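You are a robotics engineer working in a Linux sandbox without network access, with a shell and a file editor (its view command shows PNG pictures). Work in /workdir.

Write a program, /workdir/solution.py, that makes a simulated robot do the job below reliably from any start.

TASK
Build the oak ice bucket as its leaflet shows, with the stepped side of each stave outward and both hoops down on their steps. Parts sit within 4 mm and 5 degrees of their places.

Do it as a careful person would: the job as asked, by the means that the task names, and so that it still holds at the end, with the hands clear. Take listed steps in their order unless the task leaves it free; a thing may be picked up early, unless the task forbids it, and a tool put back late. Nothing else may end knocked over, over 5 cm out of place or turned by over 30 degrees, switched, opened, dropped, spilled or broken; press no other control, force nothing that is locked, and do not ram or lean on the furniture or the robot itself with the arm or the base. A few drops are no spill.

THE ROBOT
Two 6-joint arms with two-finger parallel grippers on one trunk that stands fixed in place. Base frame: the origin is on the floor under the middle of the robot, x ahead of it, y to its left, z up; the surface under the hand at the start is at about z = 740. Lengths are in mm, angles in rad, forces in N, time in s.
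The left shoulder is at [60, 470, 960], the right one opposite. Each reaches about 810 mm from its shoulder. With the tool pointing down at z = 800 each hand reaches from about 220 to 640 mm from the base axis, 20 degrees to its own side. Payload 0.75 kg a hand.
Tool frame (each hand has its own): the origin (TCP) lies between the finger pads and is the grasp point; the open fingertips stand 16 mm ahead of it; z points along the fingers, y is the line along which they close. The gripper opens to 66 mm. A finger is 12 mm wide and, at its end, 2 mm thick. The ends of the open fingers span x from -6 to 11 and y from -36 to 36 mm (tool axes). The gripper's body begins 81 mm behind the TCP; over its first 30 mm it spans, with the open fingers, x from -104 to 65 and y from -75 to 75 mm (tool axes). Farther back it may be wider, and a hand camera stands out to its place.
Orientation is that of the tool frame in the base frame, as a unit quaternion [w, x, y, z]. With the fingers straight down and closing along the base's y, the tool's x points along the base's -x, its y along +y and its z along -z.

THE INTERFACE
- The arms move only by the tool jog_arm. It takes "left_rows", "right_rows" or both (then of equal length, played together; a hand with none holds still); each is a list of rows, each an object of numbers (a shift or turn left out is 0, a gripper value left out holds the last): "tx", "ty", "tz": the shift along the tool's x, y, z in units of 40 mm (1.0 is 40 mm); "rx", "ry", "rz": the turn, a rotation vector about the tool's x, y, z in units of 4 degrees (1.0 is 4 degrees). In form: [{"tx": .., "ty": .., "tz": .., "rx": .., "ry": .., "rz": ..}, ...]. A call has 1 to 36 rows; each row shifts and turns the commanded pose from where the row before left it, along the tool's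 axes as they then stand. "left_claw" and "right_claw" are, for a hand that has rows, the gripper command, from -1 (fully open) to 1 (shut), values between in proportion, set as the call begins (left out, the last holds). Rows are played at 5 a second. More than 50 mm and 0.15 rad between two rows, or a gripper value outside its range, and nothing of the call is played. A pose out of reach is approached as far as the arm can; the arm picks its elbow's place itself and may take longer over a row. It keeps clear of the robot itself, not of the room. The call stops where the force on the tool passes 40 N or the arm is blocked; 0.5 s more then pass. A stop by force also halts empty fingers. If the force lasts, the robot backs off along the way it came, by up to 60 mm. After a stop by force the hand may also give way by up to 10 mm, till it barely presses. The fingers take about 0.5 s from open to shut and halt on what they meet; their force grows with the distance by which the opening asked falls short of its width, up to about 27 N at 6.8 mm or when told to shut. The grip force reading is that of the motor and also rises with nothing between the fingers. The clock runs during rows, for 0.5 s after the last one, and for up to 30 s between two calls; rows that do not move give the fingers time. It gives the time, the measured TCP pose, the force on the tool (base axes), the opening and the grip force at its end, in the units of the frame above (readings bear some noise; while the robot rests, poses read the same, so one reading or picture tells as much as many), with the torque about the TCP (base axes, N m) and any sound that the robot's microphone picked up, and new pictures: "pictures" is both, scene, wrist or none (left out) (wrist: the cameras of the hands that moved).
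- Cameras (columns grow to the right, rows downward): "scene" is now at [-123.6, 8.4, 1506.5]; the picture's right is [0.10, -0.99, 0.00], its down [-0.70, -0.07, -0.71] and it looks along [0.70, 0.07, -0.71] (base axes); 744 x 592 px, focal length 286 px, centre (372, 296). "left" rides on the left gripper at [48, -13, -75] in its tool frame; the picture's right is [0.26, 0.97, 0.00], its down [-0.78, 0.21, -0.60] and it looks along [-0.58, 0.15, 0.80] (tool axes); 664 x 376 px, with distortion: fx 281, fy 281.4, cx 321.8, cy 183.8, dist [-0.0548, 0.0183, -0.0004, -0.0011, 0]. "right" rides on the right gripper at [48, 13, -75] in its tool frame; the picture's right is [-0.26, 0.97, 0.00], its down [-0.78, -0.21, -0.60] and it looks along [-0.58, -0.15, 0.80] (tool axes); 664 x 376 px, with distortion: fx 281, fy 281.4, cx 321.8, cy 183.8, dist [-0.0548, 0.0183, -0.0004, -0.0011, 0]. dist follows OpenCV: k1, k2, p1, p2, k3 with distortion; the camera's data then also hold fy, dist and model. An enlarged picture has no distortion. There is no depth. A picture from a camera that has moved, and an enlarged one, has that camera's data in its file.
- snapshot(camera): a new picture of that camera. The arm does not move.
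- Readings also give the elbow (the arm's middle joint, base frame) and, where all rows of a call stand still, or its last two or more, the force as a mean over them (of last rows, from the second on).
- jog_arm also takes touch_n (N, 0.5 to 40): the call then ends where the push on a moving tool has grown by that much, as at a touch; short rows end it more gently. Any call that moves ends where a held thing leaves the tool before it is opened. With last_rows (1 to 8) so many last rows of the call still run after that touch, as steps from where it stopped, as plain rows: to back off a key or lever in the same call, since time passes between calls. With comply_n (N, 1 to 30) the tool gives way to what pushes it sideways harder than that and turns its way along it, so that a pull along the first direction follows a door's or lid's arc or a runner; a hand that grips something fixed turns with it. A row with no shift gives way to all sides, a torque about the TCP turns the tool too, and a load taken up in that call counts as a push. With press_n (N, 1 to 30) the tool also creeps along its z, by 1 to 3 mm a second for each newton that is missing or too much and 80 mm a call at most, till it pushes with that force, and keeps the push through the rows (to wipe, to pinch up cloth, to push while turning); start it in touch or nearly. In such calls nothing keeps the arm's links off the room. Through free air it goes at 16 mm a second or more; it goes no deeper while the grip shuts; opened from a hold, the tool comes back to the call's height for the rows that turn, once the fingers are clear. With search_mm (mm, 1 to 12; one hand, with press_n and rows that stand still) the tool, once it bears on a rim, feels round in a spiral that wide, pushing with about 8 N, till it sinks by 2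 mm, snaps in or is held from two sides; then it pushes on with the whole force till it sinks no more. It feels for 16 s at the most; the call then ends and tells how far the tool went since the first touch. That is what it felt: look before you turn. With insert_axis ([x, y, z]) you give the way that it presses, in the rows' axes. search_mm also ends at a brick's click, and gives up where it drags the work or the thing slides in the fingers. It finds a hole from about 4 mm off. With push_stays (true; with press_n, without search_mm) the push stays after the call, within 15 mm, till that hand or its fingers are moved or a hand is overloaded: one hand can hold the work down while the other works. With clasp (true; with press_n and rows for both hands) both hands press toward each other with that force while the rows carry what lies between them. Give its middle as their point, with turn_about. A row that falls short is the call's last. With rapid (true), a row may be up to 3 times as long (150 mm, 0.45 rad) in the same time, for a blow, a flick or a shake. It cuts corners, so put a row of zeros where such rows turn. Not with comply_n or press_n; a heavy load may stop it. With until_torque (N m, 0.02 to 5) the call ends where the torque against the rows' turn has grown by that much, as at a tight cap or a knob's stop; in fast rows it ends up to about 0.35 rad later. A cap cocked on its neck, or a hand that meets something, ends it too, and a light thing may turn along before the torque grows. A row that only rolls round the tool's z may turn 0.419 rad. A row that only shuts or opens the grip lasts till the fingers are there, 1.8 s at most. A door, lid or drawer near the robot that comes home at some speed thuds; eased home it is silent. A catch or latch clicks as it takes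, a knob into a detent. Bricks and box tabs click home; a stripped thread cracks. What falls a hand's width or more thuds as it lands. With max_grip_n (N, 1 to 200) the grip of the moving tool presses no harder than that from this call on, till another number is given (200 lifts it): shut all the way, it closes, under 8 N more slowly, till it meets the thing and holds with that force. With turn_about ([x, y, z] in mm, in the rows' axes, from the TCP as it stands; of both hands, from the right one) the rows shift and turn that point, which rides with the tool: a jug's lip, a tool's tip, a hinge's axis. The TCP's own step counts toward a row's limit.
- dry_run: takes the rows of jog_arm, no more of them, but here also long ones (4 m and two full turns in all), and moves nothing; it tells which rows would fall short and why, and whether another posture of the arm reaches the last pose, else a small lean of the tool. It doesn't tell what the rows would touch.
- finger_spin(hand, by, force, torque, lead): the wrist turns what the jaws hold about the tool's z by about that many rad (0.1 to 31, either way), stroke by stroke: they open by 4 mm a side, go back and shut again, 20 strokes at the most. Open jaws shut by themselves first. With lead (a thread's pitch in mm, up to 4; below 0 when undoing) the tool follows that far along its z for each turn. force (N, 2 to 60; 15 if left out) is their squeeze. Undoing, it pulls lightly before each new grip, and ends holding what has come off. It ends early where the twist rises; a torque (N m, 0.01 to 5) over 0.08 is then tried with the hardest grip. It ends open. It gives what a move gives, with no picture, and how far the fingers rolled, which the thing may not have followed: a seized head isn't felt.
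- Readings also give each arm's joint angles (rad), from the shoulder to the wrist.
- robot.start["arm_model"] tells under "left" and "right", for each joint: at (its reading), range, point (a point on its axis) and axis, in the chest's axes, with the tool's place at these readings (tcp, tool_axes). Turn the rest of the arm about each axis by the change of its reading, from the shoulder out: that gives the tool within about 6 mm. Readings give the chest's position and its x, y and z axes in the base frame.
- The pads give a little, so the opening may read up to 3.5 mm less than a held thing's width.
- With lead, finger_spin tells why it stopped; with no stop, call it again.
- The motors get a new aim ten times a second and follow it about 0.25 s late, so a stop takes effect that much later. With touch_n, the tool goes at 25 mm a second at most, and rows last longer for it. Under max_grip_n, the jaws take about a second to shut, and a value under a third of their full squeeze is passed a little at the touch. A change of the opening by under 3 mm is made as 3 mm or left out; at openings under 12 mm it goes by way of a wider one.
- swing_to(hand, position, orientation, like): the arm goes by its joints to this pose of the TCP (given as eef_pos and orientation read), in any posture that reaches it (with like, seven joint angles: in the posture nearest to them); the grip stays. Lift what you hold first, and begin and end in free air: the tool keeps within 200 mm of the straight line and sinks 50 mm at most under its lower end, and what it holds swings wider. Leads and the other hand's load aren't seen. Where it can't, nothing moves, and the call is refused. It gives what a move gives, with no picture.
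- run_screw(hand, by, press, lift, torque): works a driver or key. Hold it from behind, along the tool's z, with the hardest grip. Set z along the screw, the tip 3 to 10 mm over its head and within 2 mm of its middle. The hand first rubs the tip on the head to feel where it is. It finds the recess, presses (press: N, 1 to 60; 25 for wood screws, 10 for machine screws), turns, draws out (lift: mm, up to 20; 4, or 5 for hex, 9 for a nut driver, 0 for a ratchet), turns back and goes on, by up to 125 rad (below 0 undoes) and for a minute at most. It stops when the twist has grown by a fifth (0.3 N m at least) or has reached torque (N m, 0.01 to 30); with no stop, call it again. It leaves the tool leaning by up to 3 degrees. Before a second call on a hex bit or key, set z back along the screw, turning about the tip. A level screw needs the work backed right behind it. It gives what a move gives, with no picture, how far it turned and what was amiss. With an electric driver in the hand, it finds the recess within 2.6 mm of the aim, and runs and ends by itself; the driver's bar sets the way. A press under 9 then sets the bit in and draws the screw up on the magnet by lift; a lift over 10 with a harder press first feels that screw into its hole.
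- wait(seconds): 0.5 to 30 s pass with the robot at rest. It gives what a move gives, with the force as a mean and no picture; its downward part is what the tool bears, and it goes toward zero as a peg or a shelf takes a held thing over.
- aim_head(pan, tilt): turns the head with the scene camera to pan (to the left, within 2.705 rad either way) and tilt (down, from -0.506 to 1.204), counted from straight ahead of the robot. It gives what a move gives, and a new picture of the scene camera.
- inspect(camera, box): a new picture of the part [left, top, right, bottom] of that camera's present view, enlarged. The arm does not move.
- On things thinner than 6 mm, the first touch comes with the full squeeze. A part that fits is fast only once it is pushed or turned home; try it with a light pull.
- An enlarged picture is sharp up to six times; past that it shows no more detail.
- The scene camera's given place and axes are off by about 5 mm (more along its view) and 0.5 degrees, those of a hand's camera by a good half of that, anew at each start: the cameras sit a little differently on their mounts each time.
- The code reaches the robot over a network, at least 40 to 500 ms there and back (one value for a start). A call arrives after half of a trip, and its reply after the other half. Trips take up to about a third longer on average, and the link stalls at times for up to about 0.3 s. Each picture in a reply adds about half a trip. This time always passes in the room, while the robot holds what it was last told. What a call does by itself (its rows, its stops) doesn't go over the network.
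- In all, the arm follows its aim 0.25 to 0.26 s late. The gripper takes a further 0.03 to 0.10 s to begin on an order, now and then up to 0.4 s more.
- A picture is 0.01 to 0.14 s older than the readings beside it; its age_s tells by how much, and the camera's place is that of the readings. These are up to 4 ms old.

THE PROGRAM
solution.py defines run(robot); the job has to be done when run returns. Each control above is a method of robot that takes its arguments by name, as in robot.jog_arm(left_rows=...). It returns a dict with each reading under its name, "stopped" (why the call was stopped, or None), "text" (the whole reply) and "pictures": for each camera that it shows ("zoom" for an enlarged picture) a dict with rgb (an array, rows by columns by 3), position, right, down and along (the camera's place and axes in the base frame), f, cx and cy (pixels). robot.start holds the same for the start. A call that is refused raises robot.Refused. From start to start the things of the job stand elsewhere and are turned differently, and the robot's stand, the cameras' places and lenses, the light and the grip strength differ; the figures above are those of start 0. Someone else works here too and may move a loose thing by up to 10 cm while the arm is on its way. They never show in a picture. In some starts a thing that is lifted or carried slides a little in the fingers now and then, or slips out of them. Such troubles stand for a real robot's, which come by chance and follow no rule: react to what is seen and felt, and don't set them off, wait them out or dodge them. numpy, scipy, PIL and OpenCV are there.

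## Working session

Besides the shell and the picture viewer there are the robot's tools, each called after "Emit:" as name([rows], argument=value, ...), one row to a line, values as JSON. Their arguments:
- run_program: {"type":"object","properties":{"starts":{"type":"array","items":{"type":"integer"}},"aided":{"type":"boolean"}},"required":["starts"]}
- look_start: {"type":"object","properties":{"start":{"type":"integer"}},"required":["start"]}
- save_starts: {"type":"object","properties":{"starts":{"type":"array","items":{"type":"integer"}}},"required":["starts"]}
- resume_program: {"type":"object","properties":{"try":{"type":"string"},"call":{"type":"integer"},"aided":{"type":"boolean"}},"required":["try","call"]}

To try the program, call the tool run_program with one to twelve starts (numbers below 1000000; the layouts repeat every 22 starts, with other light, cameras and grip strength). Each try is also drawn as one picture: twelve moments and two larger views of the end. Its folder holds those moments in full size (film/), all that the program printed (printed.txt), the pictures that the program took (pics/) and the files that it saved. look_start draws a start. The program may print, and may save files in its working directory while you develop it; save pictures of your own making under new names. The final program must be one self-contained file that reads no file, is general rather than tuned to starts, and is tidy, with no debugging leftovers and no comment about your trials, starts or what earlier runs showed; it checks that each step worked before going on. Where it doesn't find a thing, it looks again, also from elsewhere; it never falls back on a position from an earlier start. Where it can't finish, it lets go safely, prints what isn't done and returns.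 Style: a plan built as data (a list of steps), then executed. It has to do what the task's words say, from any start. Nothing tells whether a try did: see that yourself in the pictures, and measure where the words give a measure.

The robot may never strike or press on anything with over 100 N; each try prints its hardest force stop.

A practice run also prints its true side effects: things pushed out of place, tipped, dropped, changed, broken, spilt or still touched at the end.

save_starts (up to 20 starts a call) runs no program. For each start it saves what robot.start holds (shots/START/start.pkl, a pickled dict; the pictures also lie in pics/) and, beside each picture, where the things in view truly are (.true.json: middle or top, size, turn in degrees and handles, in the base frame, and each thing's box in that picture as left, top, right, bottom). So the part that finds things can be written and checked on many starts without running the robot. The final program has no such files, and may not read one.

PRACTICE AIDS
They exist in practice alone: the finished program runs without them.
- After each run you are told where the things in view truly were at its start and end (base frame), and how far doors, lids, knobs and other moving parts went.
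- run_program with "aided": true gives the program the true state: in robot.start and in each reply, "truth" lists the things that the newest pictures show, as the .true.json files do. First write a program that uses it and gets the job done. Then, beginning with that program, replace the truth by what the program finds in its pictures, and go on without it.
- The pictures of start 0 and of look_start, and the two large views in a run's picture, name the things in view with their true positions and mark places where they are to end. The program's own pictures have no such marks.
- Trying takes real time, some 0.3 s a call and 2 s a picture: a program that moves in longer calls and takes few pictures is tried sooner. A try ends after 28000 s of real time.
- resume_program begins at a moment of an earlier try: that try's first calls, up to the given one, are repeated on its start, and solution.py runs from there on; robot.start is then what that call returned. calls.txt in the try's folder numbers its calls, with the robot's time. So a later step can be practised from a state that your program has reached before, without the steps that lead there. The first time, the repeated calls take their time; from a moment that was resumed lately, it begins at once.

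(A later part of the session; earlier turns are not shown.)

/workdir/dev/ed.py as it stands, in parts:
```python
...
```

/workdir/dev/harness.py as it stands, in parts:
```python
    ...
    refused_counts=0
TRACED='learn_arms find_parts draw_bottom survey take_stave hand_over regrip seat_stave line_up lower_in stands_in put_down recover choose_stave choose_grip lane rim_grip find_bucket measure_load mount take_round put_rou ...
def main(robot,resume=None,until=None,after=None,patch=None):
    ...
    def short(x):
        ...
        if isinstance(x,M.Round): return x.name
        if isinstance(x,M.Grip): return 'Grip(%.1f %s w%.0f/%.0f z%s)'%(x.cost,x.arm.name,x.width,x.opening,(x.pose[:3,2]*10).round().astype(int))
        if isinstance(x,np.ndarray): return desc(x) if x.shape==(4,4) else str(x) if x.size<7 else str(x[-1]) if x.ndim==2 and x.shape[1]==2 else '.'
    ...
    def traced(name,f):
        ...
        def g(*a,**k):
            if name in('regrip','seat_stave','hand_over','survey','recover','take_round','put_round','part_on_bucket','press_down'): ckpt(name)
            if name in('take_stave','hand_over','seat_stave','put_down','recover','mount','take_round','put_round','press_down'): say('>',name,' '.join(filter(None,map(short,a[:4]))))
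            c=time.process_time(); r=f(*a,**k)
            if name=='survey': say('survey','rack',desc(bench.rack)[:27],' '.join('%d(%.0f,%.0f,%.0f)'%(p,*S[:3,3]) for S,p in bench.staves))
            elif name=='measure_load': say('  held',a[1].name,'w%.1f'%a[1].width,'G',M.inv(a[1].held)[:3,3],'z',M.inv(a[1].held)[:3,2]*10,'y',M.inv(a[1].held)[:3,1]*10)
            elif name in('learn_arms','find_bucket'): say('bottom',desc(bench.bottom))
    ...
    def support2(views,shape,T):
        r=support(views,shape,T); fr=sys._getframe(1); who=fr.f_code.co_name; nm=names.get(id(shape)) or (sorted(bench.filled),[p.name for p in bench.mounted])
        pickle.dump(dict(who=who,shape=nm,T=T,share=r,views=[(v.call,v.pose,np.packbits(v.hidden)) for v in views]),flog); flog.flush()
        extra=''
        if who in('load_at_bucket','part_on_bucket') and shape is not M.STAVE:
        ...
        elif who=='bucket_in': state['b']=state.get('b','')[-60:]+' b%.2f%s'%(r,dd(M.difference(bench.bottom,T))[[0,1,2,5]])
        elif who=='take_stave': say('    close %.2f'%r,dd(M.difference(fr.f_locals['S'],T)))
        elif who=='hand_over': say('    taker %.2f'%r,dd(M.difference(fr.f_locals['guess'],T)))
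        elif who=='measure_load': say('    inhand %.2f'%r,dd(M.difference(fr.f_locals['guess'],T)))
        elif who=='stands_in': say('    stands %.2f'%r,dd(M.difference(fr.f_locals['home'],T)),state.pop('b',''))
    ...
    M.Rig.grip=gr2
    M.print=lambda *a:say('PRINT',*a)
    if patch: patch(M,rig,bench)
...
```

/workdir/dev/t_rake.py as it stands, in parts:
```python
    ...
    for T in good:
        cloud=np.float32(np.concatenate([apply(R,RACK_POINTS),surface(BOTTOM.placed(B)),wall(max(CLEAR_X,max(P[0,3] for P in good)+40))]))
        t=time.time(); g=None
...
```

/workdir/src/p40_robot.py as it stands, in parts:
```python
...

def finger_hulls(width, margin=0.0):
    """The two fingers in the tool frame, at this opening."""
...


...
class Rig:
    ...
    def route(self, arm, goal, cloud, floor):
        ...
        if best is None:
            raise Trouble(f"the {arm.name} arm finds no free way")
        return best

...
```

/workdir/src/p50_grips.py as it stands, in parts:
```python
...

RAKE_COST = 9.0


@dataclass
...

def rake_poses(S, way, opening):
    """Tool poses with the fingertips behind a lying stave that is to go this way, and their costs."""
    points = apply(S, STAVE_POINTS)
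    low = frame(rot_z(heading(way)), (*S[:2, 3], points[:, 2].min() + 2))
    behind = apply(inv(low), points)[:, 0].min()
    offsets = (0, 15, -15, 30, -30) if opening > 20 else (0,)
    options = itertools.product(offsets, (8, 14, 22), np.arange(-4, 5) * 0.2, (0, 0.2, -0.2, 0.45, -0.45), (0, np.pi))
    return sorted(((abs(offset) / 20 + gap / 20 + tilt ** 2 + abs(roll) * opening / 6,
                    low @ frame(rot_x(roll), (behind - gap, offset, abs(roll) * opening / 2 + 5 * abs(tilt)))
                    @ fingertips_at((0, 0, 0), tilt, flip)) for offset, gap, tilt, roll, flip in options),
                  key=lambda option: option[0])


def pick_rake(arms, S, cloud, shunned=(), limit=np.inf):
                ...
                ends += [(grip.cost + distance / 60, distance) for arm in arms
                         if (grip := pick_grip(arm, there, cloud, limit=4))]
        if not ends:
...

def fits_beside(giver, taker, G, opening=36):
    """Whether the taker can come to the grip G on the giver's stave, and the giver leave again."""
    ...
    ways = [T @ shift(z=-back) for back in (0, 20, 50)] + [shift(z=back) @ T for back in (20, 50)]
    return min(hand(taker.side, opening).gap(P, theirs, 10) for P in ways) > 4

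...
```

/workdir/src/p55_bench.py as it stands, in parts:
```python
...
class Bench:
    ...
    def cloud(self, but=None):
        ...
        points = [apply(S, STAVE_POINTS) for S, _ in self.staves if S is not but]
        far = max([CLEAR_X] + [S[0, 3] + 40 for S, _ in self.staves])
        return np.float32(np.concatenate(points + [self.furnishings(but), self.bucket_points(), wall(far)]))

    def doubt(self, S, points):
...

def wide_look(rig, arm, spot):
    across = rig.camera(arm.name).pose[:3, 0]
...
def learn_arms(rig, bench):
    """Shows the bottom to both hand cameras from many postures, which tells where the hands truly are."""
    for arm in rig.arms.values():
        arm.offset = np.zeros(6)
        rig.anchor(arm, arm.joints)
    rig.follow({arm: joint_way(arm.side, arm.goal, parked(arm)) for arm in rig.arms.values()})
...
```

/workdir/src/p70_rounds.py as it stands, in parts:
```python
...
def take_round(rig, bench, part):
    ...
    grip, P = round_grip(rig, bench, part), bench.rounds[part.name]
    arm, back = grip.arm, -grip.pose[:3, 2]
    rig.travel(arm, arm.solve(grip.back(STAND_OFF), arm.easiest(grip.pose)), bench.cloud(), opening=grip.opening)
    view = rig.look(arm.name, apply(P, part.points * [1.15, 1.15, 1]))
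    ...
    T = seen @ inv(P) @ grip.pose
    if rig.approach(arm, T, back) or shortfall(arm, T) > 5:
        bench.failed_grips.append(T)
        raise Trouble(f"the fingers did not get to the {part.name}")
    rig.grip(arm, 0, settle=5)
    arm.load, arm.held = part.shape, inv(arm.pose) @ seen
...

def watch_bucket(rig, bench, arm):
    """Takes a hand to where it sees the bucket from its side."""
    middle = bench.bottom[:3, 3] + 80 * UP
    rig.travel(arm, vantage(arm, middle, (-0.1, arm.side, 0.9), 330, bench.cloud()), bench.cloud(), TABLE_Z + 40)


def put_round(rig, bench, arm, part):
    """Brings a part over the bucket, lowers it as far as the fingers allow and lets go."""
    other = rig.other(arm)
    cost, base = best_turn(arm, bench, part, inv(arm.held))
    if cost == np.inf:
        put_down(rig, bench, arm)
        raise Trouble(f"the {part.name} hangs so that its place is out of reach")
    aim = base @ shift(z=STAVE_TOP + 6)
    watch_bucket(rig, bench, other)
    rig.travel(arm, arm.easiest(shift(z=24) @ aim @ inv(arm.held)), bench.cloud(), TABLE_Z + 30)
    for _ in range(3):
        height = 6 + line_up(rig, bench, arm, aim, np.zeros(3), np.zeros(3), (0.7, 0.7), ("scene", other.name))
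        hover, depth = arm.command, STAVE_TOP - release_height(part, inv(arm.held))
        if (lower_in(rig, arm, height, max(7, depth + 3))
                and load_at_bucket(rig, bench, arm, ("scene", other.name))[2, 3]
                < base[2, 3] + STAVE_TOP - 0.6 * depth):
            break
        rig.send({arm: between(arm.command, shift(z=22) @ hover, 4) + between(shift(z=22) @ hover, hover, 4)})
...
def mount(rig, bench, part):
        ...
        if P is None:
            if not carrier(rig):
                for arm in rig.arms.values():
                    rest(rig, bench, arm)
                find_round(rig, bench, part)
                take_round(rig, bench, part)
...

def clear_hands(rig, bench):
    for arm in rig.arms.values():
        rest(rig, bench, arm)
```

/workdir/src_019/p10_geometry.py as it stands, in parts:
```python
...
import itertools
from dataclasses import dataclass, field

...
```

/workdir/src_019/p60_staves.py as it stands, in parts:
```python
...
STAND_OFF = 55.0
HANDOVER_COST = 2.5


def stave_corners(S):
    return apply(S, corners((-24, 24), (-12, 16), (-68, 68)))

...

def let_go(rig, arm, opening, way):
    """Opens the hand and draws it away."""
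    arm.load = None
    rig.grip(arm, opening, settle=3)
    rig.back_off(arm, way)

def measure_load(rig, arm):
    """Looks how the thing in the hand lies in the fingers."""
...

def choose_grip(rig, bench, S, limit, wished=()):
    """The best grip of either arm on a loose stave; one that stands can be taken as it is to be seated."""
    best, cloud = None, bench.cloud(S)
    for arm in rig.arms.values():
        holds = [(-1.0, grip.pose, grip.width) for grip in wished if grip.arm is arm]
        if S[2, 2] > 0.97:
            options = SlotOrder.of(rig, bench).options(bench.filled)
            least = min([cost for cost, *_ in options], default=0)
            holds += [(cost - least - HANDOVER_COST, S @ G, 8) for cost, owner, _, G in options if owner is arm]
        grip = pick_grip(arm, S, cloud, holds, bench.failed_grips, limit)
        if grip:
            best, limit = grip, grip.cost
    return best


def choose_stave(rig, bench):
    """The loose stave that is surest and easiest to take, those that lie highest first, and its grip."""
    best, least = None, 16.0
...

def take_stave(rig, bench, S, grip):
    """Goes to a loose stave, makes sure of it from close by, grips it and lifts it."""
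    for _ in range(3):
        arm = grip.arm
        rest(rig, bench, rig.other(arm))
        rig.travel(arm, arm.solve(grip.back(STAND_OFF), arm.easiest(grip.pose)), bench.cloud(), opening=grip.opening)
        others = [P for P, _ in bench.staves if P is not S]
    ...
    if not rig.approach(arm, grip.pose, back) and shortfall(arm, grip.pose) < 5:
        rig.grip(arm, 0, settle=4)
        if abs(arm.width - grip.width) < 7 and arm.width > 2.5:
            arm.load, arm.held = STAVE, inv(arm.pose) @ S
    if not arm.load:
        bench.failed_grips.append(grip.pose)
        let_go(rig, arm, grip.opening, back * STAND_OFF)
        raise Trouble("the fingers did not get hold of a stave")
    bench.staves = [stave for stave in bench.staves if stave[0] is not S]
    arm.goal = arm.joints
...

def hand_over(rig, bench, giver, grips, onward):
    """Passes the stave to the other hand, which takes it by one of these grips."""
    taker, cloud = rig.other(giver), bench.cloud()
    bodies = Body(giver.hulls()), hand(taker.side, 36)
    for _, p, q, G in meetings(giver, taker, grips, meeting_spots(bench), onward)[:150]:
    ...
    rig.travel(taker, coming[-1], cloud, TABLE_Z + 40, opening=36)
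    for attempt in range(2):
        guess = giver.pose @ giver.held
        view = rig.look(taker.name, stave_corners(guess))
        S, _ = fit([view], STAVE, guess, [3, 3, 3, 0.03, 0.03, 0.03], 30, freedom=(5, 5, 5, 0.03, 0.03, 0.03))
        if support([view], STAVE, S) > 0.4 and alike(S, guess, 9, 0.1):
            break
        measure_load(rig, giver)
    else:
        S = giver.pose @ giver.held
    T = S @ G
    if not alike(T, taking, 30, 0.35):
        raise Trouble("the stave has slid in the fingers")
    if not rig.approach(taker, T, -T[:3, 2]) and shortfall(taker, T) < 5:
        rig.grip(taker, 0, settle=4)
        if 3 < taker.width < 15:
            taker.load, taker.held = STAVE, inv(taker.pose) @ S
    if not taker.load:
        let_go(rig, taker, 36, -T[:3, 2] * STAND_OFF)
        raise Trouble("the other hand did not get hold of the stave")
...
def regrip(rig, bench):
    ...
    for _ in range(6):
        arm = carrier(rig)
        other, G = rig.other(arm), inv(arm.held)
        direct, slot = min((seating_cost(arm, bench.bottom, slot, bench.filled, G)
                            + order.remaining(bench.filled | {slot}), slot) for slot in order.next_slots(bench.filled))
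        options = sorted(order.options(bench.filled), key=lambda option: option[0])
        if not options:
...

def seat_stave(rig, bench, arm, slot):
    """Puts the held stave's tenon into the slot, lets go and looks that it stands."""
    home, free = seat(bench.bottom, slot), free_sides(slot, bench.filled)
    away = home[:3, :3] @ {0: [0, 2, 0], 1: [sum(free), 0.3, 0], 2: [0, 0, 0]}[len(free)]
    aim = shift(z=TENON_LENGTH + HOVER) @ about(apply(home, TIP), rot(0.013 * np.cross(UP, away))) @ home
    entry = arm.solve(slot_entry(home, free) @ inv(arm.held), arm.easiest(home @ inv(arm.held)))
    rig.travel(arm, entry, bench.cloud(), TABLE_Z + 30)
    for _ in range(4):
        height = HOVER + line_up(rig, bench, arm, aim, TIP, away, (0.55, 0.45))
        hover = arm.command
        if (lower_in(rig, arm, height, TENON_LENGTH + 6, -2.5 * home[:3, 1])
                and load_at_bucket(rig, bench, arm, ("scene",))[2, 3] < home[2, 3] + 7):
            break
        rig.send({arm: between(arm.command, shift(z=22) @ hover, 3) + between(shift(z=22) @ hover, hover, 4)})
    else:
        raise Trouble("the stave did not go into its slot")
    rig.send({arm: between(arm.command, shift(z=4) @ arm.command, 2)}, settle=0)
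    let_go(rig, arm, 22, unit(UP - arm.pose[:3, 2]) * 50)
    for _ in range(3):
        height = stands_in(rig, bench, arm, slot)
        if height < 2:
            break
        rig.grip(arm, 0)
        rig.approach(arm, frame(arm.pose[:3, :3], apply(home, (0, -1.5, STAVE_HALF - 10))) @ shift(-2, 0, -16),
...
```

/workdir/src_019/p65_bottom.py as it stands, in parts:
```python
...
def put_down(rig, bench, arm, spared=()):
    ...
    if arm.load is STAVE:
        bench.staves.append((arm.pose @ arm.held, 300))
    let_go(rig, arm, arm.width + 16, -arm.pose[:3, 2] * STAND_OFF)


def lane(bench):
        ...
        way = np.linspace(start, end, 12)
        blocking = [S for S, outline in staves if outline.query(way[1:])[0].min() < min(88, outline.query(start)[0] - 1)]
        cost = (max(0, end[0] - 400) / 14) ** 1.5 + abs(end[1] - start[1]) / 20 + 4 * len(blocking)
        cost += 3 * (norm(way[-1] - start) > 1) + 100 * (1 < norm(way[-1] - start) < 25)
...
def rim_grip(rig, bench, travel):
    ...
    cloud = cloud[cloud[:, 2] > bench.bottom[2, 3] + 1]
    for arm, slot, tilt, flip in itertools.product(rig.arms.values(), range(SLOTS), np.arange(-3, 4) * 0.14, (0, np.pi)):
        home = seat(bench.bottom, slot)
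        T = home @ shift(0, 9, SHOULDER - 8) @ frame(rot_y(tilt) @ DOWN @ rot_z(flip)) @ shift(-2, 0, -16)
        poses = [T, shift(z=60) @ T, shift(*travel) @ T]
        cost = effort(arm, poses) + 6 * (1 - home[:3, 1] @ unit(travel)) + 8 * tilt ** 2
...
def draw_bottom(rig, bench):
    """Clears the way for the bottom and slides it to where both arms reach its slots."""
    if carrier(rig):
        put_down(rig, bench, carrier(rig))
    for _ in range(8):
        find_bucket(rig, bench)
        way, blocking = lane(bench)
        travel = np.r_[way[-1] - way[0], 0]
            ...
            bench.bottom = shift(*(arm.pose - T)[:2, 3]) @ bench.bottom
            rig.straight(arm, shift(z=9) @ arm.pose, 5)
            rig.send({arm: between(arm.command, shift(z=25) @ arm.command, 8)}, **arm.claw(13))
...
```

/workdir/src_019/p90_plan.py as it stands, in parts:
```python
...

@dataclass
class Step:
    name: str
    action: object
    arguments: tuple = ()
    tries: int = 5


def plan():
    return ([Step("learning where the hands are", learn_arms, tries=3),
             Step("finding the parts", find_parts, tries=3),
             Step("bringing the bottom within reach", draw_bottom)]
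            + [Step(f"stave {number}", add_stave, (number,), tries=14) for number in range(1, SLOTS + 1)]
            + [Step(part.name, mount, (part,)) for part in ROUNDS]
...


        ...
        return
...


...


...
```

View /workdir/shots/16/pics/000_scene.png

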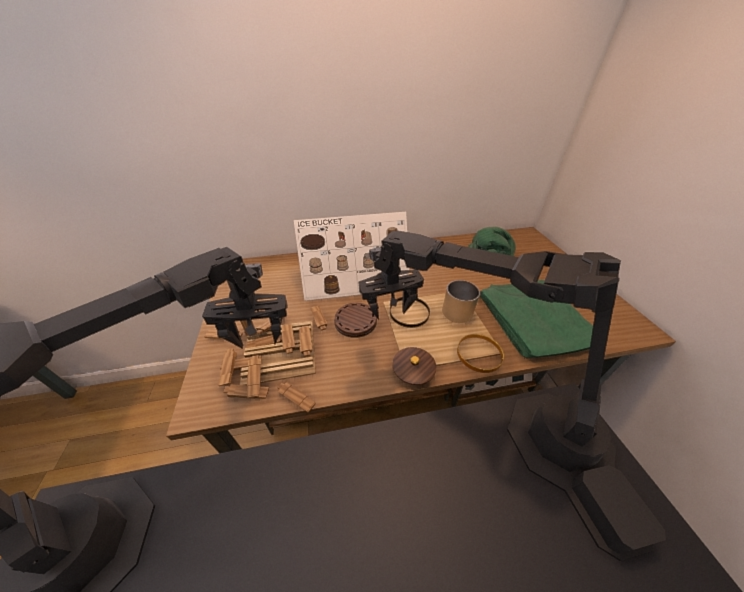

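```bash
cd /workdir/dev; python - <<'E'
from ed import *
func('p45_calibration.py','wall','''
def wall(x, staves=()):
    """Keeps the hands from the leaflet, which leans back behind the work and behind any of these staves."""
    y, z = np.mgrid[-400:400:20, 0:400:20].reshape(2, -1)
    for S in staves:
        x = np.maximum(x, apply(S, STAVE_POINTS)[:, 0].max() + 25 - np.maximum(0, np.abs(y - S[1, 3]) - 90))
    return np.float32(np.c_[x + 0.2 * z, y, TABLE_Z + z])
''')
sub('p55_bench.py','''        far = max([CLEAR_X] + [S[0, 3] + 40 for S, _ in self.staves])
        return np.float32(np.concatenate(points + [self.furnishings(but), self.bucket_points(), wall(far)]))
''','''        back = wall(CLEAR_X, [S for S, _ in self.staves])
        return np.float32(np.concatenate(points + [self.furnishings(but), self.bucket_points(), back]))
''')
func('p50_grips.py','rake_poses','''
def rake_poses(S, way, opening):
    """Tool poses with the fingertips behind a lying stave that is to go this way, as (cost, pose), cheapest first."""
    points = apply(S, STAVE_POINTS)
    foot = frame(rot_z(heading(way)), (*S[:2, 3], points[:, 2].min()))
    behind = apply(inv(foot), points)[:, 0].min()
    options = itertools.product((0, 15, -15, 30, -30) if opening > 20 else (0,), (8, 14, 22), (2, 4.5),
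                                np.arange(-4, 5) * 0.2, (0, 0.2, -0.2, 0.45, -0.45), (0, np.pi))
    return sorted(((abs(offset) / 20 + gap / 20 + height / 5 + tilt ** 2 + abs(roll) * opening / 6,
                    foot @ frame(rot_x(roll), (behind - gap, offset, height + abs(roll) * opening / 2 + 3 * abs(tilt)))
                    @ fingertips_at((0, 0, 0), tilt, flip)) for offset, gap, height, tilt, roll, flip in options),
                  key=lambda option: option[0])
''')
sub('/workdir/dev/t_rake.py',"wall(max(CLEAR_X,max(P[0,3] for P in good)+40))","wall(CLEAR_X,good)")
E
python t_rake.py 16 18; cat > t_r3.py <<'E'
"""random lying staves over the whole area: share that can be gripped / raked"""
from harness import *
M=load(); globals().update({k:v for k,v in vars(M).items() if not k.startswith('__') and k!='load'})
st=pickle.load(open('/workdir/shots/0/start.pkl','rb')); arms=[Arm(n,st) for n in SIDE]
rng=np.random.default_rng(int(sys.argv[1])); b=Bench(); b.bottom=shift(400,20,766); b.rack=shift(520,270,740); b.filled=frozenset(range(10)); base=b.cloud()
n=0
while n<45:
    xy=rng.uniform([280,-100],[700,520]) if n%3==0 else rng.uniform([560,-100],[700,200]) if n%3==1 else b.bottom[:2,3]+rng.uniform(95,140)*rot_z(rng.uniform(-1,3))[:2,0]
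    T=frame(rot_z(rng.uniform(0,6.3))@rot_x(np.pi/2*rng.choice([-1,1])),(*xy,0)); T[2,3]=740-STAVE_BODY.height(T)
    b.staves=[(T,500)]; cloud=b.cloud(T)
    if STAVE_BODY.gap(T,cloud,3)<1: continue
    n+=1; g=None
    for a in arms: g=pick_grip(a,T,cloud,limit=g.cost if g else 16) or g
    if not g or g.cost>10:
        t=time.time(); r=pick_rake(arms,T,cloud,limit=20)
        print('%s %s rake %s (%.1fs)'%(g and '%.1f'%g.cost,desc(T),r and ('%.1f'%r.cost,r.arm.name,r.opening,r.pull.round(),r.pose[:3,2].round(1)),time.time()-t),flush=True)
E
python t_r3.py 1 > /tmp/o1 & python t_r3.py 2 > /tmp/o2; wait; cat /tmp/o1 /tmp/o2 | sed 's/array//g'
```

```text
16 11 
     11.9 [633.9  39.5 745.1] yaw 103 tilt 90 ny 1.00 rake None (1.1s) 
     None [548.3 218.6 753.5] yaw -174 tilt 90 ny 1.00 rake ('11.6', 'left', 10, array([-11., 103.,  -0.]), array([ 0. , -0.4, -0.9])) (1.0s)
18 12 
     6.3 [523.8 267.8 758.7] yaw -1 tilt 93 ny -1.00 rake ('10.6', 'left', 10, array([ 2., 74., -0.]), array([ 0. ,  0.2, -1. ])) (2.4s)
10.1 [603.7  27.  745. ] yaw -61 tilt 90 ny 1.00 rake ('14.4', 'left', 40, ([ 21., -39.,   0.]), ([ 0.3, -0.6, -0.7])) (2.5s)
None [688.4 -88.1 745. ] yaw -169 tilt 90 ny 1.00 rake None (2.4s)
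None [696.5  87.6 745. ] yaw -110 tilt 90 ny 1.00 rake None (1.9s)
10.6 [539.8  26.8 749.9] yaw -54 tilt 90 ny -1.00 rake ('13.8', 'left', 40, ([ 44., -60.,  -0.]), ([ 0.4, -0.6, -0.7])) (1.9s)
None [567.3 -36.6 749.9] yaw 50 tilt 90 ny -1.00 rake ('13.5', 'right', 40, ([48., 56., -0.]), ([ 0.5,  0.5, -0.7])) (2.8s)
None [523.3  -3.  745. ] yaw 128 tilt 90 ny 1.00 rake ('18.6', 'left', 40, ([ 45., -59.,  -0.]), ([ 0.2, -0.8, -0.6])) (3.3s)
None [646.4  52.  745. ] yaw -12 tilt 90 ny 1.00 rake None (2.4s)
None [614.  34. 745.] yaw -70 tilt 90 ny 1.00 rake None (2.4s)
None [594.3  92.2 745. ] yaw 130 tilt 90 ny 1.00 rake None (1.3s)
None [654.4  50.9 749.9] yaw 169 tilt 90 ny -1.00 rake None (2.6s)
None [698.3 -26.3 745. ] yaw -144 tilt 90 ny 1.00 rake None (2.4s)
None [685.5 -38.9 749.9] yaw 80 tilt 90 ny -1.00 rake None (2.4s)
```

```bash
cd /workdir/dev; python - <<'E'
from ed import *
sub('p50_grips.py',"cloud, limit=4))]","cloud, limit=7))]")
f='p60_staves.py'
sub(f,'''HANDOVER_COST = 2.5
''','''HANDOVER_COST = 2.5
SLIGHT = (2, 2, 2, 0.012, 0.012, 0.012)
SLIDES = np.array([about(8 * UP, rot_y(turn) @ rot_x(roll)) @ shift(x, 0, z) for roll, turn, x, z in itertools.product(
    (-0.3, -0.15, 0, 0.15, 0.3), np.arange(-1.56, 1.6, 0.06), (-12, -4, 4, 12), (-6, 0, 6))])
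''')
sub(f,'''def let_go(rig, arm, opening, way):''','''def reach(rig, arm, T):
    """Brings the open fingers in to a grip, a little too deep rather than too shallow; tells whether they got there."""
    aim, back = T @ shift(z=1.8), -T[:3, 2]
    if rig.approach(arm, aim, back) or shortfall(arm, aim) > 2.5 and rig.approach(arm, aim, back, (0,)):
        return False
    return shortfall(arm, T) < 5


def let_go(rig, arm, opening, way):''')
func(f,'measure_load','''
def measure_load(rig, arm, *cameras):
    """Looks how the thing lies in the fingers, with the hand's camera, the head's and these."""
    shape, guess = arm.load, arm.pose @ arm.held
    outline = np.concatenate(shape.placed(guess))
    views = [rig.look(name, outline + margin * (outline - outline.mean(0)))
             for name, margin in ((arm.name, 0.15), ("scene", 0.8), *((name, 0.4) for name in cameras))]
    starts = turned_about(guess) if shape is STAVE else [guess]
    poses = np.r_[[fit(views, shape, T, [2, 2, 2, 0.06, 0.06, 0.06], 30 if T is starts[0] else 8)[0] for T in starts],
                  [fit([view], shape, guess, [2, 2, 2, 0.06, 0.06, 0.06], 16)[0] for view in views],
                  shortlist(views, shape, arm.pose @ SLIDES @ arm.held)]
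    # Each camera may be slightly off, and small slides are likelier than large ones.
    fits = [refine([view], shape, poses, freedom=SLIGHT) for view in views]
    scores = sum(score([view], shape, fitted) for view, fitted in zip(views, fits))
    best = np.argmax(scores * [1 - 0.08 * norm(difference(guess, T)[3:]) for T in poses])
    if scores[best] < 60 or max(support([view], shape, fitted[best]) for view, fitted in zip(views, fits)) < 0.35:
        raise Trouble(f"the cameras do not show what the {arm.name} hand should hold")
    arm.held = arm.mount @ inv(views[0].pose) @ fits[0][best]
''')
func(f,'choose_grip','''
def choose_grip(rig, bench, S, limit, wished=()):
    """The best grip of either arm on a loose stave, or else a rake; one that stands is taken as it is to be seated."""
    best, cloud, arms, standing = None, bench.cloud(S), list(rig.arms.values()), S[2, 2] > 0.97
    for arm in arms:
        holds = [(-1.0, grip.pose, grip.width) for grip in wished if grip.arm is arm and grip.pull is None]
        if standing:
            options = SlotOrder.of(rig, bench).options(bench.filled)
            least = min([cost for cost, *_ in options], default=0)
            holds += [(cost - least - HANDOVER_COST, S @ G, 8) for cost, owner, _, G in options if owner is arm]
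        grip = pick_grip(arm, S, cloud, holds, bench.failed_grips, limit)
        if grip:
            best, limit = grip, grip.cost
    if limit > RAKE_COST and abs(S[2, 2]) < 0.5:
        return pick_rake(arms, S, cloud, bench.failed_grips, limit) or best
    return best
''')
func(f,'choose_stave','''
def urgency(bench, S):
    """Staves that lie high go first, and those beside or behind the bucket before it grows tall."""
    x, y, _ = S[:3, 3] - bench.bottom[:3, 3]
    return (S[2, 3] - TABLE_Z) / 25 + max(0, 190 - np.hypot(x - np.clip(x, 0, 150), y)) / 12


def choose_stave(rig, bench):
    """The loose stave that is surest, most urgent and easiest to take, and its grip."""
    best, least = None, 20.0
    ranked = [(bench.doubt(S, points) - urgency(bench, S) * (points > 200), S) for S, points in bench.staves]
    for extra, S in sorted(ranked, key=lambda entry: entry[0]):
        grip = choose_grip(rig, bench, S, min(least - extra, 20))
        if grip:
            best, least = (S, grip), grip.cost + extra
    if best is None:
        bench.misses += [S[:3, 3] for S, _ in bench.staves]
        raise Trouble("no stave is found that can be gripped")
    return best
''')
func(f,'take_stave','''
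def close_in(rig, bench, S, grip):
    """Goes to a loose stave and makes sure of it from close by; gives its pose and the grip as they are then."""
    for _ in range(4):
        arm = grip.arm
        rest(rig, bench, rig.other(arm))
        rig.travel(arm, arm.solve(grip.back(STAND_OFF), arm.easiest(grip.pose)), bench.cloud(), opening=grip.opening)
        bench.forget(S)
        view = rig.look(arm.name, np.r_[drum(S[:3, 3], 70, S[2, 3] - 30, S[2, 3] + 30), stave_corners(S)])
        view = view.behind([hull for P, _ in bench.staves if norm((P - S)[:3, 3]) < 150 for hull in STAVE.placed(P)])
        seen = polish([view], fit([view], STAVE, S, [3, 3, 3, 0.04, 0.04, 0.04])[0])
        if support([view], STAVE, seen) < 0.45 or score([view], STAVE, seen[None])[0] < 85:
            bench.misses.append(S[:3, 3])
            raise Trouble("a stave is not where it was seen")
        bench.staves.append((seen, 330))
        motion = min((P @ inv(S) for P in turned_about(seen)), key=lambda M: norm(rotvec(M[:3, :3])))
        S, grip = seen, choose_grip(rig, bench, seen, 24, [replace(grip, pose=motion @ grip.pose)])
        if grip is None:
            bench.misses.append(S[:3, 3])
            raise Trouble("there is no room to grip a stave")
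        if grip.arm is arm and alike(grip.back(STAND_OFF), arm.pose, 25, 0.3):
            return S, grip
    bench.misses.append(S[:3, 3])
    raise Trouble("no grip on a stave could be settled")


def rake(rig, bench, S, grip):
    """Draws a stave along with the fingertips that stand behind it."""
    arm, distance = grip.arm, norm(grip.pull)
    rig.approach(arm, shift(*grip.pull) @ grip.pose, -grip.pull / distance,
                 np.linspace(distance, 0, int(distance / 15) + 2)[1:])
    bench.forget(S)
    bench.staves.append((shift(*grip.pull * (1 - 14 / distance)) @ S, 330))
    rig.back_off(arm, -grip.pose[:3, 2] * STAND_OFF)


def take_stave(rig, bench, S, grip):
    """Grips a loose stave and lifts it, or rakes it to where it can be gripped."""
    S, grip = close_in(rig, bench, S, grip)
    arm = grip.arm
    if abs(arm.width - grip.opening) > 3:
        rig.grip(arm, grip.opening)
    if reach(rig, arm, grip.pose):
        if grip.pull is not None:
            bench.failed_grips.append(grip.pose)
            rake(rig, bench, S, grip)
            return
        rig.grip(arm, 0)
        if abs(arm.width - grip.width) < 7 and arm.width > 2.5:
            arm.load, arm.held = STAVE, inv(arm.pose) @ S
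    bench.failed_grips.append(grip.pose)
    if not arm.load:
        let_go(rig, arm, grip.opening, -grip.pose[:3, 2] * STAND_OFF)
        raise Trouble("the fingers did not get hold of a stave")
    arm.goal = arm.joints
    rig.straight(arm, shift(*grip.lift * 22) @ arm.pose, 3, settle=0)
    rig.back_off(arm, grip.lift * 45)
    bench.forget(S)
    measure_load(rig, arm)
    bench.failed_grips.pop()
''')
sub(f,'''            bench.failed_grips.append(grip.pose)
            rake(rig, bench, S, grip)
            return
''','''            return rake(rig, bench, S, grip)
''')
sub(f,'''    bench.failed_grips.append(grip.pose)
    if not arm.load:
        let_go''','''    if not arm.load:
        let_go''')
sub(f,'''    arm = grip.arm
    if abs(arm.width - grip.opening) > 3:''','''    arm = grip.arm
    bench.failed_grips.append(grip.pose)  # till the stave is safely up
    if abs(arm.width - grip.opening) > 3:''')
sub(f,'''            return rake(rig, bench, S, grip)
''','''            rake(rig, bench, S, grip)
            return
''')
sub(f,'''    for attempt in range(2):
        guess = giver.pose @ giver.held
        view = rig.look(taker.name, stave_corners(guess))
        S, _ = fit([view], STAVE, guess, [3, 3, 3, 0.03, 0.03, 0.03], 30, freedom=(5, 5, 5, 0.03, 0.03, 0.03))
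        if support([view], STAVE, S) > 0.4 and alike(S, guess, 9, 0.1):
            break
        measure_load(rig, giver)
    else:
        S = giver.pose @ giver.held
    T = S @ G
    if not alike(T, taking, 30, 0.35):
        raise Trouble("the stave has slid in the fingers")
    if not rig.approach(taker, T, -T[:3, 2]) and shortfall(taker, T) < 5:
        rig.grip(taker, 0, settle=4)
        if 3 < taker.width < 15:
            taker.load, taker.held = STAVE, inv(taker.pose) @ S
''','''    S = offered(rig, giver)
    if S is None:
        measure_load(rig, giver, taker.name)
        S = offered(rig, giver)
    if S is None or not alike(S @ G, taking, 30, 0.35) or not fits_beside(giver, taker, G, room=0):
        raise Trouble("the stave has slid in the fingers")
    T = S @ G
    if reach(rig, taker, T):
        giver.load = None
        rig.grip(taker, 0)
        if 3 < taker.width < 15:
            taker.load, taker.held = STAVE, inv(taker.pose) @ S
        elif giver.width > 2.5:
            giver.load = STAVE
''')
sub(f,'''def hand_over(rig, bench, giver, grips, onward):''','''def offered(rig, giver):
    """The pose of the giver's stave as the other hand's camera sees it; None if it is not as it should be."""
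    guess = giver.pose @ giver.held
    view = rig.look(rig.other(giver).name, stave_corners(guess))
    S, _ = fit([view], STAVE, guess, [3, 3, 3, 0.03, 0.03, 0.03], 30, freedom=(5, 5, 5, 0.03, 0.03, 0.03))
    return S if support([view], STAVE, S) > 0.4 and alike(S, guess, 9, 0.1) else None


def hand_over(rig, bench, giver, grips, onward):''')
sub('p50_grips.py','def fits_beside(giver, taker, G, opening=36):','def fits_beside(giver, taker, G, room=4):')
sub('p50_grips.py','hand(taker.side, opening).gap(P, theirs, 10) for P in ways) > 4','hand(taker.side, TAKING).gap(P, theirs, 10) for P in ways) > room')
sub('p50_grips.py','RAKE_COST = 9.0\n','RAKE_COST = 9.0\nTAKING = 36\n')
sub(f,'hand(taker.side, 36)','hand(taker.side, TAKING)')
sub(f,'opening=36)','opening=TAKING)')
sub(f,'let_go(rig, taker, 36,','let_go(rig, taker, TAKING,')
sub('p10_geometry.py','import dataclass, field','import dataclass, replace')
func('p20_vision.py','search','''
def shortlist(views, shape, poses, freedom=LOOSE, count=40):
    """The likeliest of many poses, drawn onto the edges."""
    rough = np.concatenate([score(views, shape, part, 2.0) for part in np.array_split(poses, len(poses) // 300 + 1)])
    return refine(views, shape, poses[np.argsort(-rough)[:count]], (3,) + FINE, freedom)


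def search(views, shape, poses, freedom=LOOSE, count=40):
    """The best pose near any of many."""
    poses = shortlist(views, shape, poses, freedom, count)
    return poses[score(views, shape, poses).argmax()]
''')
E
grep -n "search(" ../src/*.py
```

```text
../src/p20_vision.py:344:def search(views, shape, poses, freedom=LOOSE, count=40):
../src/p35_staves.py:12:    rough = [search(views[:1], RACK, np.array([frame(rot_z(yaw), (x, y, TABLE_Z)) for x, y, yaw in grid]), LEVEL)[0]]
../src/p35_staves.py:16:    return search(views, RACK, np.array(poses), LEVEL)[0]
../src/p55_bench.py:135:            guess = search([view], BOTTOM, poses, LEVEL)[0]
../src/p55_bench.py:137:            guess = search([view], bucket, poses, LEVEL, 20)[0]
../src/p70_rounds.py:119:    P, _ = search(views, part.shape, np.array(poses), (3, 3, 6, 0.08, 0.08, 1e-4))
```

```bash
cd /workdir/dev; python - <<'E'
from ed import *
sub('p35_staves.py','''for x, y, yaw in grid]), LEVEL)[0]]''','''for x, y, yaw in grid]), LEVEL)]''')
sub('p35_staves.py','''np.array(poses), LEVEL)[0]''','''np.array(poses), LEVEL)''')
sub('p55_bench.py','poses, LEVEL)[0]','poses, LEVEL)')
sub('p55_bench.py','poses, LEVEL, 20)[0]','poses, LEVEL, 20)')
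sub('p70_rounds.py','P, _ = search(','P = search(')
f='p60_staves.py'
func(f,'reach','''
def reach(rig, arm, T, deeper=0.0):
    """Brings the open fingers in to a grip, aiming this much deeper; tells whether they got there."""
    aim, back = T @ shift(z=deeper), -T[:3, 2]
    if rig.approach(arm, aim, back) or shortfall(arm, aim) > 2.5 and rig.approach(arm, aim, back, (0,)):
        return False
    return shortfall(arm, T) < 5
''')
sub(f,'if reach(rig, arm, grip.pose):','if reach(rig, arm, grip.pose, 1.8):')
func(f,'load_at_bucket','''
@dataclass
class Entry:
    """How a held part goes in: from `aim`, where its point `tip` is `hover` over the rim, to `depth` below that.

    The tip has to be within `tolerance` of its line; `away` points away from the part's neighbours.
    """
    name: str
    aim: np.ndarray
    tip: np.ndarray
    hover: float
    depth: float
    tolerance: tuple
    cameras: tuple
    away: tuple = (0, 0, 0)
    drift: tuple = (0, 0, 0)


def load_at_bucket(rig, bench, arm, cameras):
    """The pose of what the hand holds, measured against the bucket; None if it does not show as it should."""
    outline = np.concatenate(arm.load.placed(arm.pose @ arm.held))
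    views, tool = aligned_views(rig, bench, arm, outline, cameras)
    P, _ = fit(views, arm.load, tool @ arm.held, [1, 1, 1, 0.012, 0.012, 0.012], 12, 1, (3, 3, 3, 0.04, 0.04, 0.04))
    if support(views, arm.load, P) < 0.33:
        return None
    arm.held = inv(tool) @ P
    return P


def posture_at_bucket(arm, T):
    q = arm.solve(T, arm.joints)
    if q is None:
        raise Trouble("the place is out of the arm's reach")
    return q


def run_up(arm, T, away):
    """The joint angles to add for a start over the pose T, and toward `away` as far as no joint has to turn back."""
    q, over, beside = (posture_at_bucket(arm, shift(*way) @ T) for way in (0 * UP, 14 * UP, 14 * UP + 3 * away))
    rise, aside = over - q, beside - over
    against = (rise * aside < 0) & (np.abs(rise) > 0.005)
    start = rise + aside * np.min(-0.6 * rise[against] / aside[against], initial=1)
    start[1] = min(start[1], -0.002)
    return start + 2.3 * arm.lag * np.sign(start)
''')
func(f,'line_up','''
def line_up(rig, bench, arm, entry):
    """Brings the load to the entry's aim; gives how much too high its tip is then.

    The joints stick, so each try comes down the same way, shifted by the last miss.
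    """
    aim, away = entry.aim, np.array(entry.away)
    order = posture_at_bucket(arm, arm.command) if postures(arm.side, arm.command) else arm.reading
    goal, gain = shift(*1.5 * away + 3 * UP) @ aim, 1.0
    for attempt in range(15):
        P = load_at_bucket(rig, bench, arm, entry.cameras)
        if P is None:
            raise Trouble(f"the {entry.name} has slid in the fingers")
        if attempt:
            miss = (apply(P, entry.tip) - apply(aim, entry.tip)) @ aim[:3, :3]
            turn = norm(difference(aim, P)[3:] * [1, 1, arm.load is STAVE])
            ease = 1 + max(0, attempt - 2) / 6
            if (np.abs(miss[:2]) < np.multiply(entry.tolerance, ease)).all() and miss[2] < 3 and turn < 0.024 * ease:
                return miss[2]
            goal, gain = aim, 0.9 if norm(miss * [1, 1, 0.5]) > 1.6 else 0.55
        T = goal @ inv(P) @ arm.pose
        if not attempt:
            start = run_up(arm, T, away)
        order = order + gain * (posture_at_bucket(arm, T) - arm.joints)
        if any(rig.swing(arm, forward(arm.side, angles), angles) for angles in (order + start, order)):
            raise Trouble("something is in the way at the bucket")
    raise Trouble(f"the {entry.name} could not be lined up with its place")
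''')
func(f,'lower_in','''
def lower_in(rig, arm, height, entry):
    """Lowers the load onto a rim this far below and wriggles it if it stays there; gives how far it has sunk."""
    rim = arm.pose[2, 3] - height
    low = shift(z=-height - 7) @ arm.command
    rig.send({arm: between(arm.command, low, 1.5)})
    for radius in (2, 3.5, 5):
        if rim - arm.pose[2, 3] < 3:
            rig.send({arm: [shift(*point) @ low for point in ring(radius, -radius / 2, 10)] + [low]})
    if rim - arm.pose[2, 3] >= 3:
        rig.send({arm: between(low, shift(*entry.drift + (2 - entry.depth) * UP) @ low, 2 + entry.depth / 40)})
    return rim - arm.pose[2, 3]


def insert(rig, bench, arm, entry):
    """Lines the load up and lowers it in; after a miss it aims a little the other way."""
    rim, lead = apply(entry.aim, entry.tip) - entry.hover * UP, np.zeros(3)
    for _ in range(4):
        height = entry.hover + line_up(rig, bench, arm, replace(entry, aim=shift(*lead) @ entry.aim))
        hover, over = arm.command, shift(z=22) @ arm.command
        sunk = lower_in(rig, arm, height, entry)
        P = load_at_bucket(rig, bench, arm, entry.cameras)
        if P is not None:
            miss = apply(P, entry.tip) - rim
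            sunk, lead = -miss[2], lead - 0.6 * unit(miss * [1, 1, 0])
        if sunk > 0.55 * entry.depth:
            return
        rig.send({arm: between(arm.command, over, 3) + between(over, hover, 4)})
    raise Trouble(f"the {entry.name} did not go into its place")
''')
func(f,'seat_stave','''
def seat_stave(rig, bench, arm, slot):
    """Puts the held stave's tenon into the slot, lets go and looks that it stands."""
    home, free = seat(bench.bottom, slot), free_sides(slot, bench.filled)
    away = home[:3, :3] @ {0: [0, 2, 0], 1: [sum(free), 0.3, 0], 2: [0, 0, 0]}[len(free)]
    aim = shift(z=TENON_LENGTH + HOVER) @ about(apply(home, TIP), rot(0.013 * np.cross(UP, away))) @ home
    waiting = arm.solve(slot_entry(home, free) @ inv(arm.held), arm.easiest(home @ inv(arm.held)))
    rig.travel(arm, waiting, bench.cloud(), TABLE_Z + 30)
    insert(rig, bench, arm,
           Entry("stave", aim, TIP, HOVER, TENON_LENGTH, (0.55, 0.45), ("scene",), away, -2.5 * home[:3, 1]))
    rig.send({arm: between(arm.command, shift(z=3) @ arm.command, 2)}, settle=0)
    let_go(rig, arm, 22, unit(UP - arm.pose[:3, 2]) * 50)
    for _ in range(3):
        height = stands_in(rig, bench, arm, slot)
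        if height < 2:
            break
        rig.grip(arm, 0)
        rig.approach(arm, frame(arm.pose[:3, :3], apply(home, (0, -1.5, STAVE_HALF - 10))) @ shift(-2, 0, -16),
                     UP, (height + 25, height + 14, 0))
        rig.back_off(arm, 45 * UP)
    bench.filled |= {slot}
    rest(rig, bench, arm)
''')
sub(f,'''    if not carrier(rig):
        survey(rig, bench)
        take_stave(rig, bench, *choose_stave(rig, bench))
''','''    for _ in range(3):
        if not carrier(rig):
            survey(rig, bench)
            take_stave(rig, bench, *choose_stave(rig, bench))
    if not carrier(rig):
        raise Trouble("raking has not brought a stave within reach")
''')
sub(f,'''    rig.grip(arm, opening, settle=3)''','''    rig.grip(arm, opening)''')
sub(f,'''    order = posture_at_bucket(arm, arm.command) if postures(arm.side, arm.command) else arm.reading
''','''    order = arm.solve(arm.command, arm.reading) if postures(arm.side, arm.command) else arm.reading
''')

f='p65_bottom.py'
sub(f,"rig.grip(arm, 0, settle=4)","rig.grip(arm, 0)")
sub(f,'''            arm = carrier(rig)
            put_down(rig, bench, arm, np.concatenate([drum(spot, 95, TABLE_Z + 5, TABLE_Z + 30, 40) for spot in way]))
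            rest(rig, bench, arm)
            continue
''','''            if carrier(rig):
                put_down(rig, bench, carrier(rig), [drum(spot, 95, TABLE_Z + 5, TABLE_Z + 30, 40) for spot in way])
            clear_hands(rig, bench)
            continue
''')
sub(f,'''        bench.staves.append((arm.pose @ arm.held, 300))
''','''        bench.staves.append((arm.pose @ arm.held, 300))
    bench.rounds.update({part.name: arm.pose @ arm.held for part in ROUNDS if part.shape is arm.load})
''')
sub(f,'''        blocking = [S for S, outline in staves if outline.query(way[1:])[0].min() < min(88, outline.query(start)[0] - 1)]
''','''        blocking = [S for S, edge in staves if edge.query(way[1:])[0].min() < min(88, edge.query(start)[0] - 1)]
''')
sub(f,'''    for arm, slot, tilt, flip in itertools.product(rig.arms.values(), range(SLOTS), np.arange(-3, 4) * 0.14, (0, np.pi)):
        home = seat(bench.bottom, slot)
        T = home @ shift(0, 9, SHOULDER - 8) @ frame(rot_y(tilt) @ DOWN @ rot_z(flip)) @ shift(-2, 0, -16)
''','''    tilts = np.arange(-3, 4) * 0.14
    for arm, slot, tilt, flip in itertools.product(rig.arms.values(), range(SLOTS), tilts, (0, np.pi)):
        home = seat(bench.bottom, slot)
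        T = home @ fingertips_at((0, 9, SHOULDER - 8), tilt, flip)
''')
sub(f,'''            rig.straight(arm, shift(z=9) @ arm.pose, 5)''','''            rig.straight(arm, shift(z=9) @ arm.pose, 5)''')
sub('p55_bench.py','''def wide_look(rig, arm, spot):''','''def clear_hands(rig, bench):
    """Takes both arms to rest; one that finds the other in its way goes after it."""
    for arm in rig.arms.values():
        with contextlib.suppress(NoWay):
            rest(rig, bench, arm)
    for arm in rig.arms.values():
        rest(rig, bench, arm)


def wide_look(rig, arm, spot):''')
sub('p40_robot.py','''def finger_hulls(''','''class NoWay(Trouble):
    """An arm finds no free way to a place."""


def finger_hulls(''')
sub('p40_robot.py','raise Trouble(f"the {arm.name} arm finds no free way")','raise NoWay(f"the {arm.name} arm finds no free way")')

f='p70_rounds.py'
sub(f,'''


def clear_hands(rig, bench):
    for arm in rig.arms.values():
        rest(rig, bench, arm)''','')
sub(f,'''    if rig.approach(arm, T, back) or shortfall(arm, T) > 5:
''','''    if not reach(rig, arm, T):
''')
sub(f,'''    arm, back = grip.arm, -grip.pose[:3, 2]
''','''    arm = grip.arm
''')
sub(f,'rig.grip(arm, 0, settle=5)','rig.grip(arm, 0)')
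func(f,'watch_bucket','''
def watch_bucket(rig, bench, arm):
    """Takes a hand to where it sees the bucket from its side, well clear of the other arm."""
    middle, other = bench.bottom[:3, 3] + 80 * UP, rig.other(arm).points()
    cloud = np.float32(np.r_[bench.cloud(), other, other - 60 * UP, other + 40 * UP])
    rig.travel(arm, vantage(arm, middle, (-0.1, arm.side, 0.9), 330, cloud), bench.cloud(), TABLE_Z + 40)
''')
func(f,'put_round','''
def put_round(rig, bench, arm, part):
    """Brings a part over the bucket, lowers it as far as the fingers allow and lets go."""
    other = rig.other(arm)
    cost, base = best_turn(arm, bench, part, inv(arm.held))
    if cost == np.inf:
        put_down(rig, bench, arm)
        raise Trouble(f"the {part.name} hangs so that its place is out of reach")
    aim = base @ shift(z=STAVE_TOP + 6)
    rig.travel(other, parked(other), bench.cloud(), TABLE_Z + 40)
    rig.travel(arm, arm.easiest(shift(z=24) @ aim @ inv(arm.held)), bench.cloud(), TABLE_Z + 30)
    with contextlib.suppress(NoWay):
        watch_bucket(rig, bench, other)
    depth = STAVE_TOP - release_height(part, inv(arm.held))
    insert(rig, bench, arm, Entry(part.name, aim, np.zeros(3), 6, depth, (0.7, 0.7), ("scene", other.name)))
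    let_go(rig, arm, part.width + 10, 60 * UP)
''')
sub(f,'''                for arm in rig.arms.values():
                    rest(rig, bench, arm)
                find_round''','''                clear_hands(rig, bench)
                find_round''')
sub(f,'''    for arm in rig.arms.values():
        watch_bucket(rig, bench, arm)
    views, _''','''    for arm in sorted(rig.arms.values(), key=lambda arm: norm((arm.pose - bench.bottom)[:2, 3])):
        with contextlib.suppress(NoWay):
            watch_bucket(rig, bench, arm)
    views, _''')

f='p90_plan.py'
func(f,'recover','''
def back_out(rig, bench):
    """Takes both hands out into free air with what they hold."""
    for arm in rig.arms.values():
        rig.resync(arm)
    if bench.rack is None:
        return
    for arm in sorted(rig.arms.values(), key=lambda arm: arm.load is not None):
        body = Body(arm.hulls())
        if body.gap(arm.pose, np.r_[bench.cloud(), rig.other(arm).points()]) < 15 or arm.pose[2, 3] < TABLE_Z + 50:
            rise = np.clip(CLEAR_Z + 10 - body.height(arm.pose), 50, 130)
            rig.back_off(arm, rise * UP if arm.load else -50 * arm.pose[:3, 2])
    clear_hands(rig, bench)


def recover(rig, bench, setbacks):
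    """Gets ready for another try; what has been held through several setbacks is put down, to be taken anew."""
    back_out(rig, bench)
    if bench.rack is not None:
        find_bucket(rig, bench)
    if carrier(rig) and setbacks % 3 == 0:
        put_down(rig, bench, carrier(rig))
    elif carrier(rig):
        measure_load(rig, carrier(rig))
''')
func(f,'perform','''
def perform(rig, bench, step):
    """Tries a step till it has worked; tells whether it did."""
    setbacks = 0
    for attempt in range(step.tries):
        try:
            if attempt:
                setbacks = setbacks + 1 if carrier(rig) else 0
                recover(rig, bench, setbacks)
            step.action(rig, bench, *step.arguments)
            return True
        except (Trouble, rig.robot.Refused) as trouble:
            print(f"{step.name}: {trouble}")
    return False
''')
sub(f,'''    for action in (lambda: recover(rig, bench),
                   lambda: carrier(rig) and put_down(rig, bench, carrier(rig)),
                   lambda: recover(rig, bench)):''','''    for action in (lambda: back_out(rig, bench),
                   lambda: carrier(rig) and put_down(rig, bench, carrier(rig)),
                   lambda: back_out(rig, bench)):''')
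sub(f,'tries=14)','tries=20)')
sub(f,'Step(part.name, mount, (part,))','Step(part.name, mount, (part,), tries=10)')

h='/workdir/dev/harness.py'
sub(h,"elif who=='take_stave': say('    close %.2f'%r,dd(M.difference(fr.f_locals['S'],T)))","elif who=='close_in': say('    close %.2f %d'%(r,M.score(views,shape,T[None])[0]),dd(M.difference(fr.f_locals['S'],T)))")
sub(h,"elif who=='hand_over':","elif who=='offered':")
sub(h,"elif who=='measure_load': say('    inhand %.2f'%r,dd(M.difference(fr.f_locals['guess'],T)))","elif who=='measure_load': state['in']=state.get('in','')+' %.2f/%d%s'%(r,M.score(views,shape,T[None])[0],dd(M.difference(fr.f_locals['guess'],T)))")
sub(h,"fr=sys._getframe(1); who=","fr=sys._getframe(1); fr=fr.f_back if fr.f_code.co_name=='<genexpr>' else fr; who=")
sub(h,"elif name=='measure_load': say('  held',","elif name=='measure_load': say('  inhand',state.pop('in','')); say('  held',")
sub(h,"press_down round_grip'","press_down round_grip rake'")
sub(h,"if name in('take_stave','hand_over',","if name in('rake','take_stave','hand_over',")
sub(h,"(x.pose[:3,2]*10).round().astype(int))","(x.pose[:3,2]*10).round().astype(int))+('' if x.pull is None else ' pull %s'%x.pull)")
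sub(h,"M.print=lambda *a:say('PRINT',*a)","M.print=lambda *a:say('PRINT',*a,state.pop('in',''))")
sub(h,"np.packbits(v.hidden)) for v in views]),flog); flog.flush()\n        extra","np.packbits(v.hidden)) for v in views],depth=[np.uint16(np.minimum(v.depth[::2,::2],6e4)) for v in views] if who in('measure_load','offered') else None),flog); flog.flush()\n        extra")
E
python -c "
import sys; sys.path.insert(0,'/workdir/dev')
import harness; M=harness.load(); print('ok')"; python build.py /tmp/s.py; awk 'length>120{print FILENAME": "FNR}' /tmp/s.py; cat /workdir/solution.py; sed -n '/^def take_stave/,/^def meeting_spots/p' ../src/p60_staves.py
```

```text
ok
import sys; sys.path.insert(0,'/workdir/dev')
import harness
def run(robot): harness.main(robot)
def take_stave(rig, bench, S, grip):
    """Grips a loose stave and lifts it, or rakes it to where it can be gripped."""
    S, grip = close_in(rig, bench, S, grip)
    arm = grip.arm
    bench.failed_grips.append(grip.pose)  # till the stave is safely up
    if abs(arm.width - grip.opening) > 3:
        rig.grip(arm, grip.opening)
    if reach(rig, arm, grip.pose, 1.8):
        if grip.pull is not None:
            rake(rig, bench, S, grip)
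            return
        rig.grip(arm, 0)
        if abs(arm.width - grip.width) < 7 and arm.width > 2.5:
            arm.load, arm.held = STAVE, inv(arm.pose) @ S
    if not arm.load:
        let_go(rig, arm, grip.opening, -grip.pose[:3, 2] * STAND_OFF)
        raise Trouble("the fingers did not get hold of a stave")
    arm.goal = arm.joints
    rig.straight(arm, shift(*grip.lift * 22) @ arm.pose, 3, settle=0)
    rig.back_off(arm, grip.lift * 45)
    bench.forget(S)
    measure_load(rig, arm)
    bench.failed_grips.pop()


def meeting_spots(bench):
```

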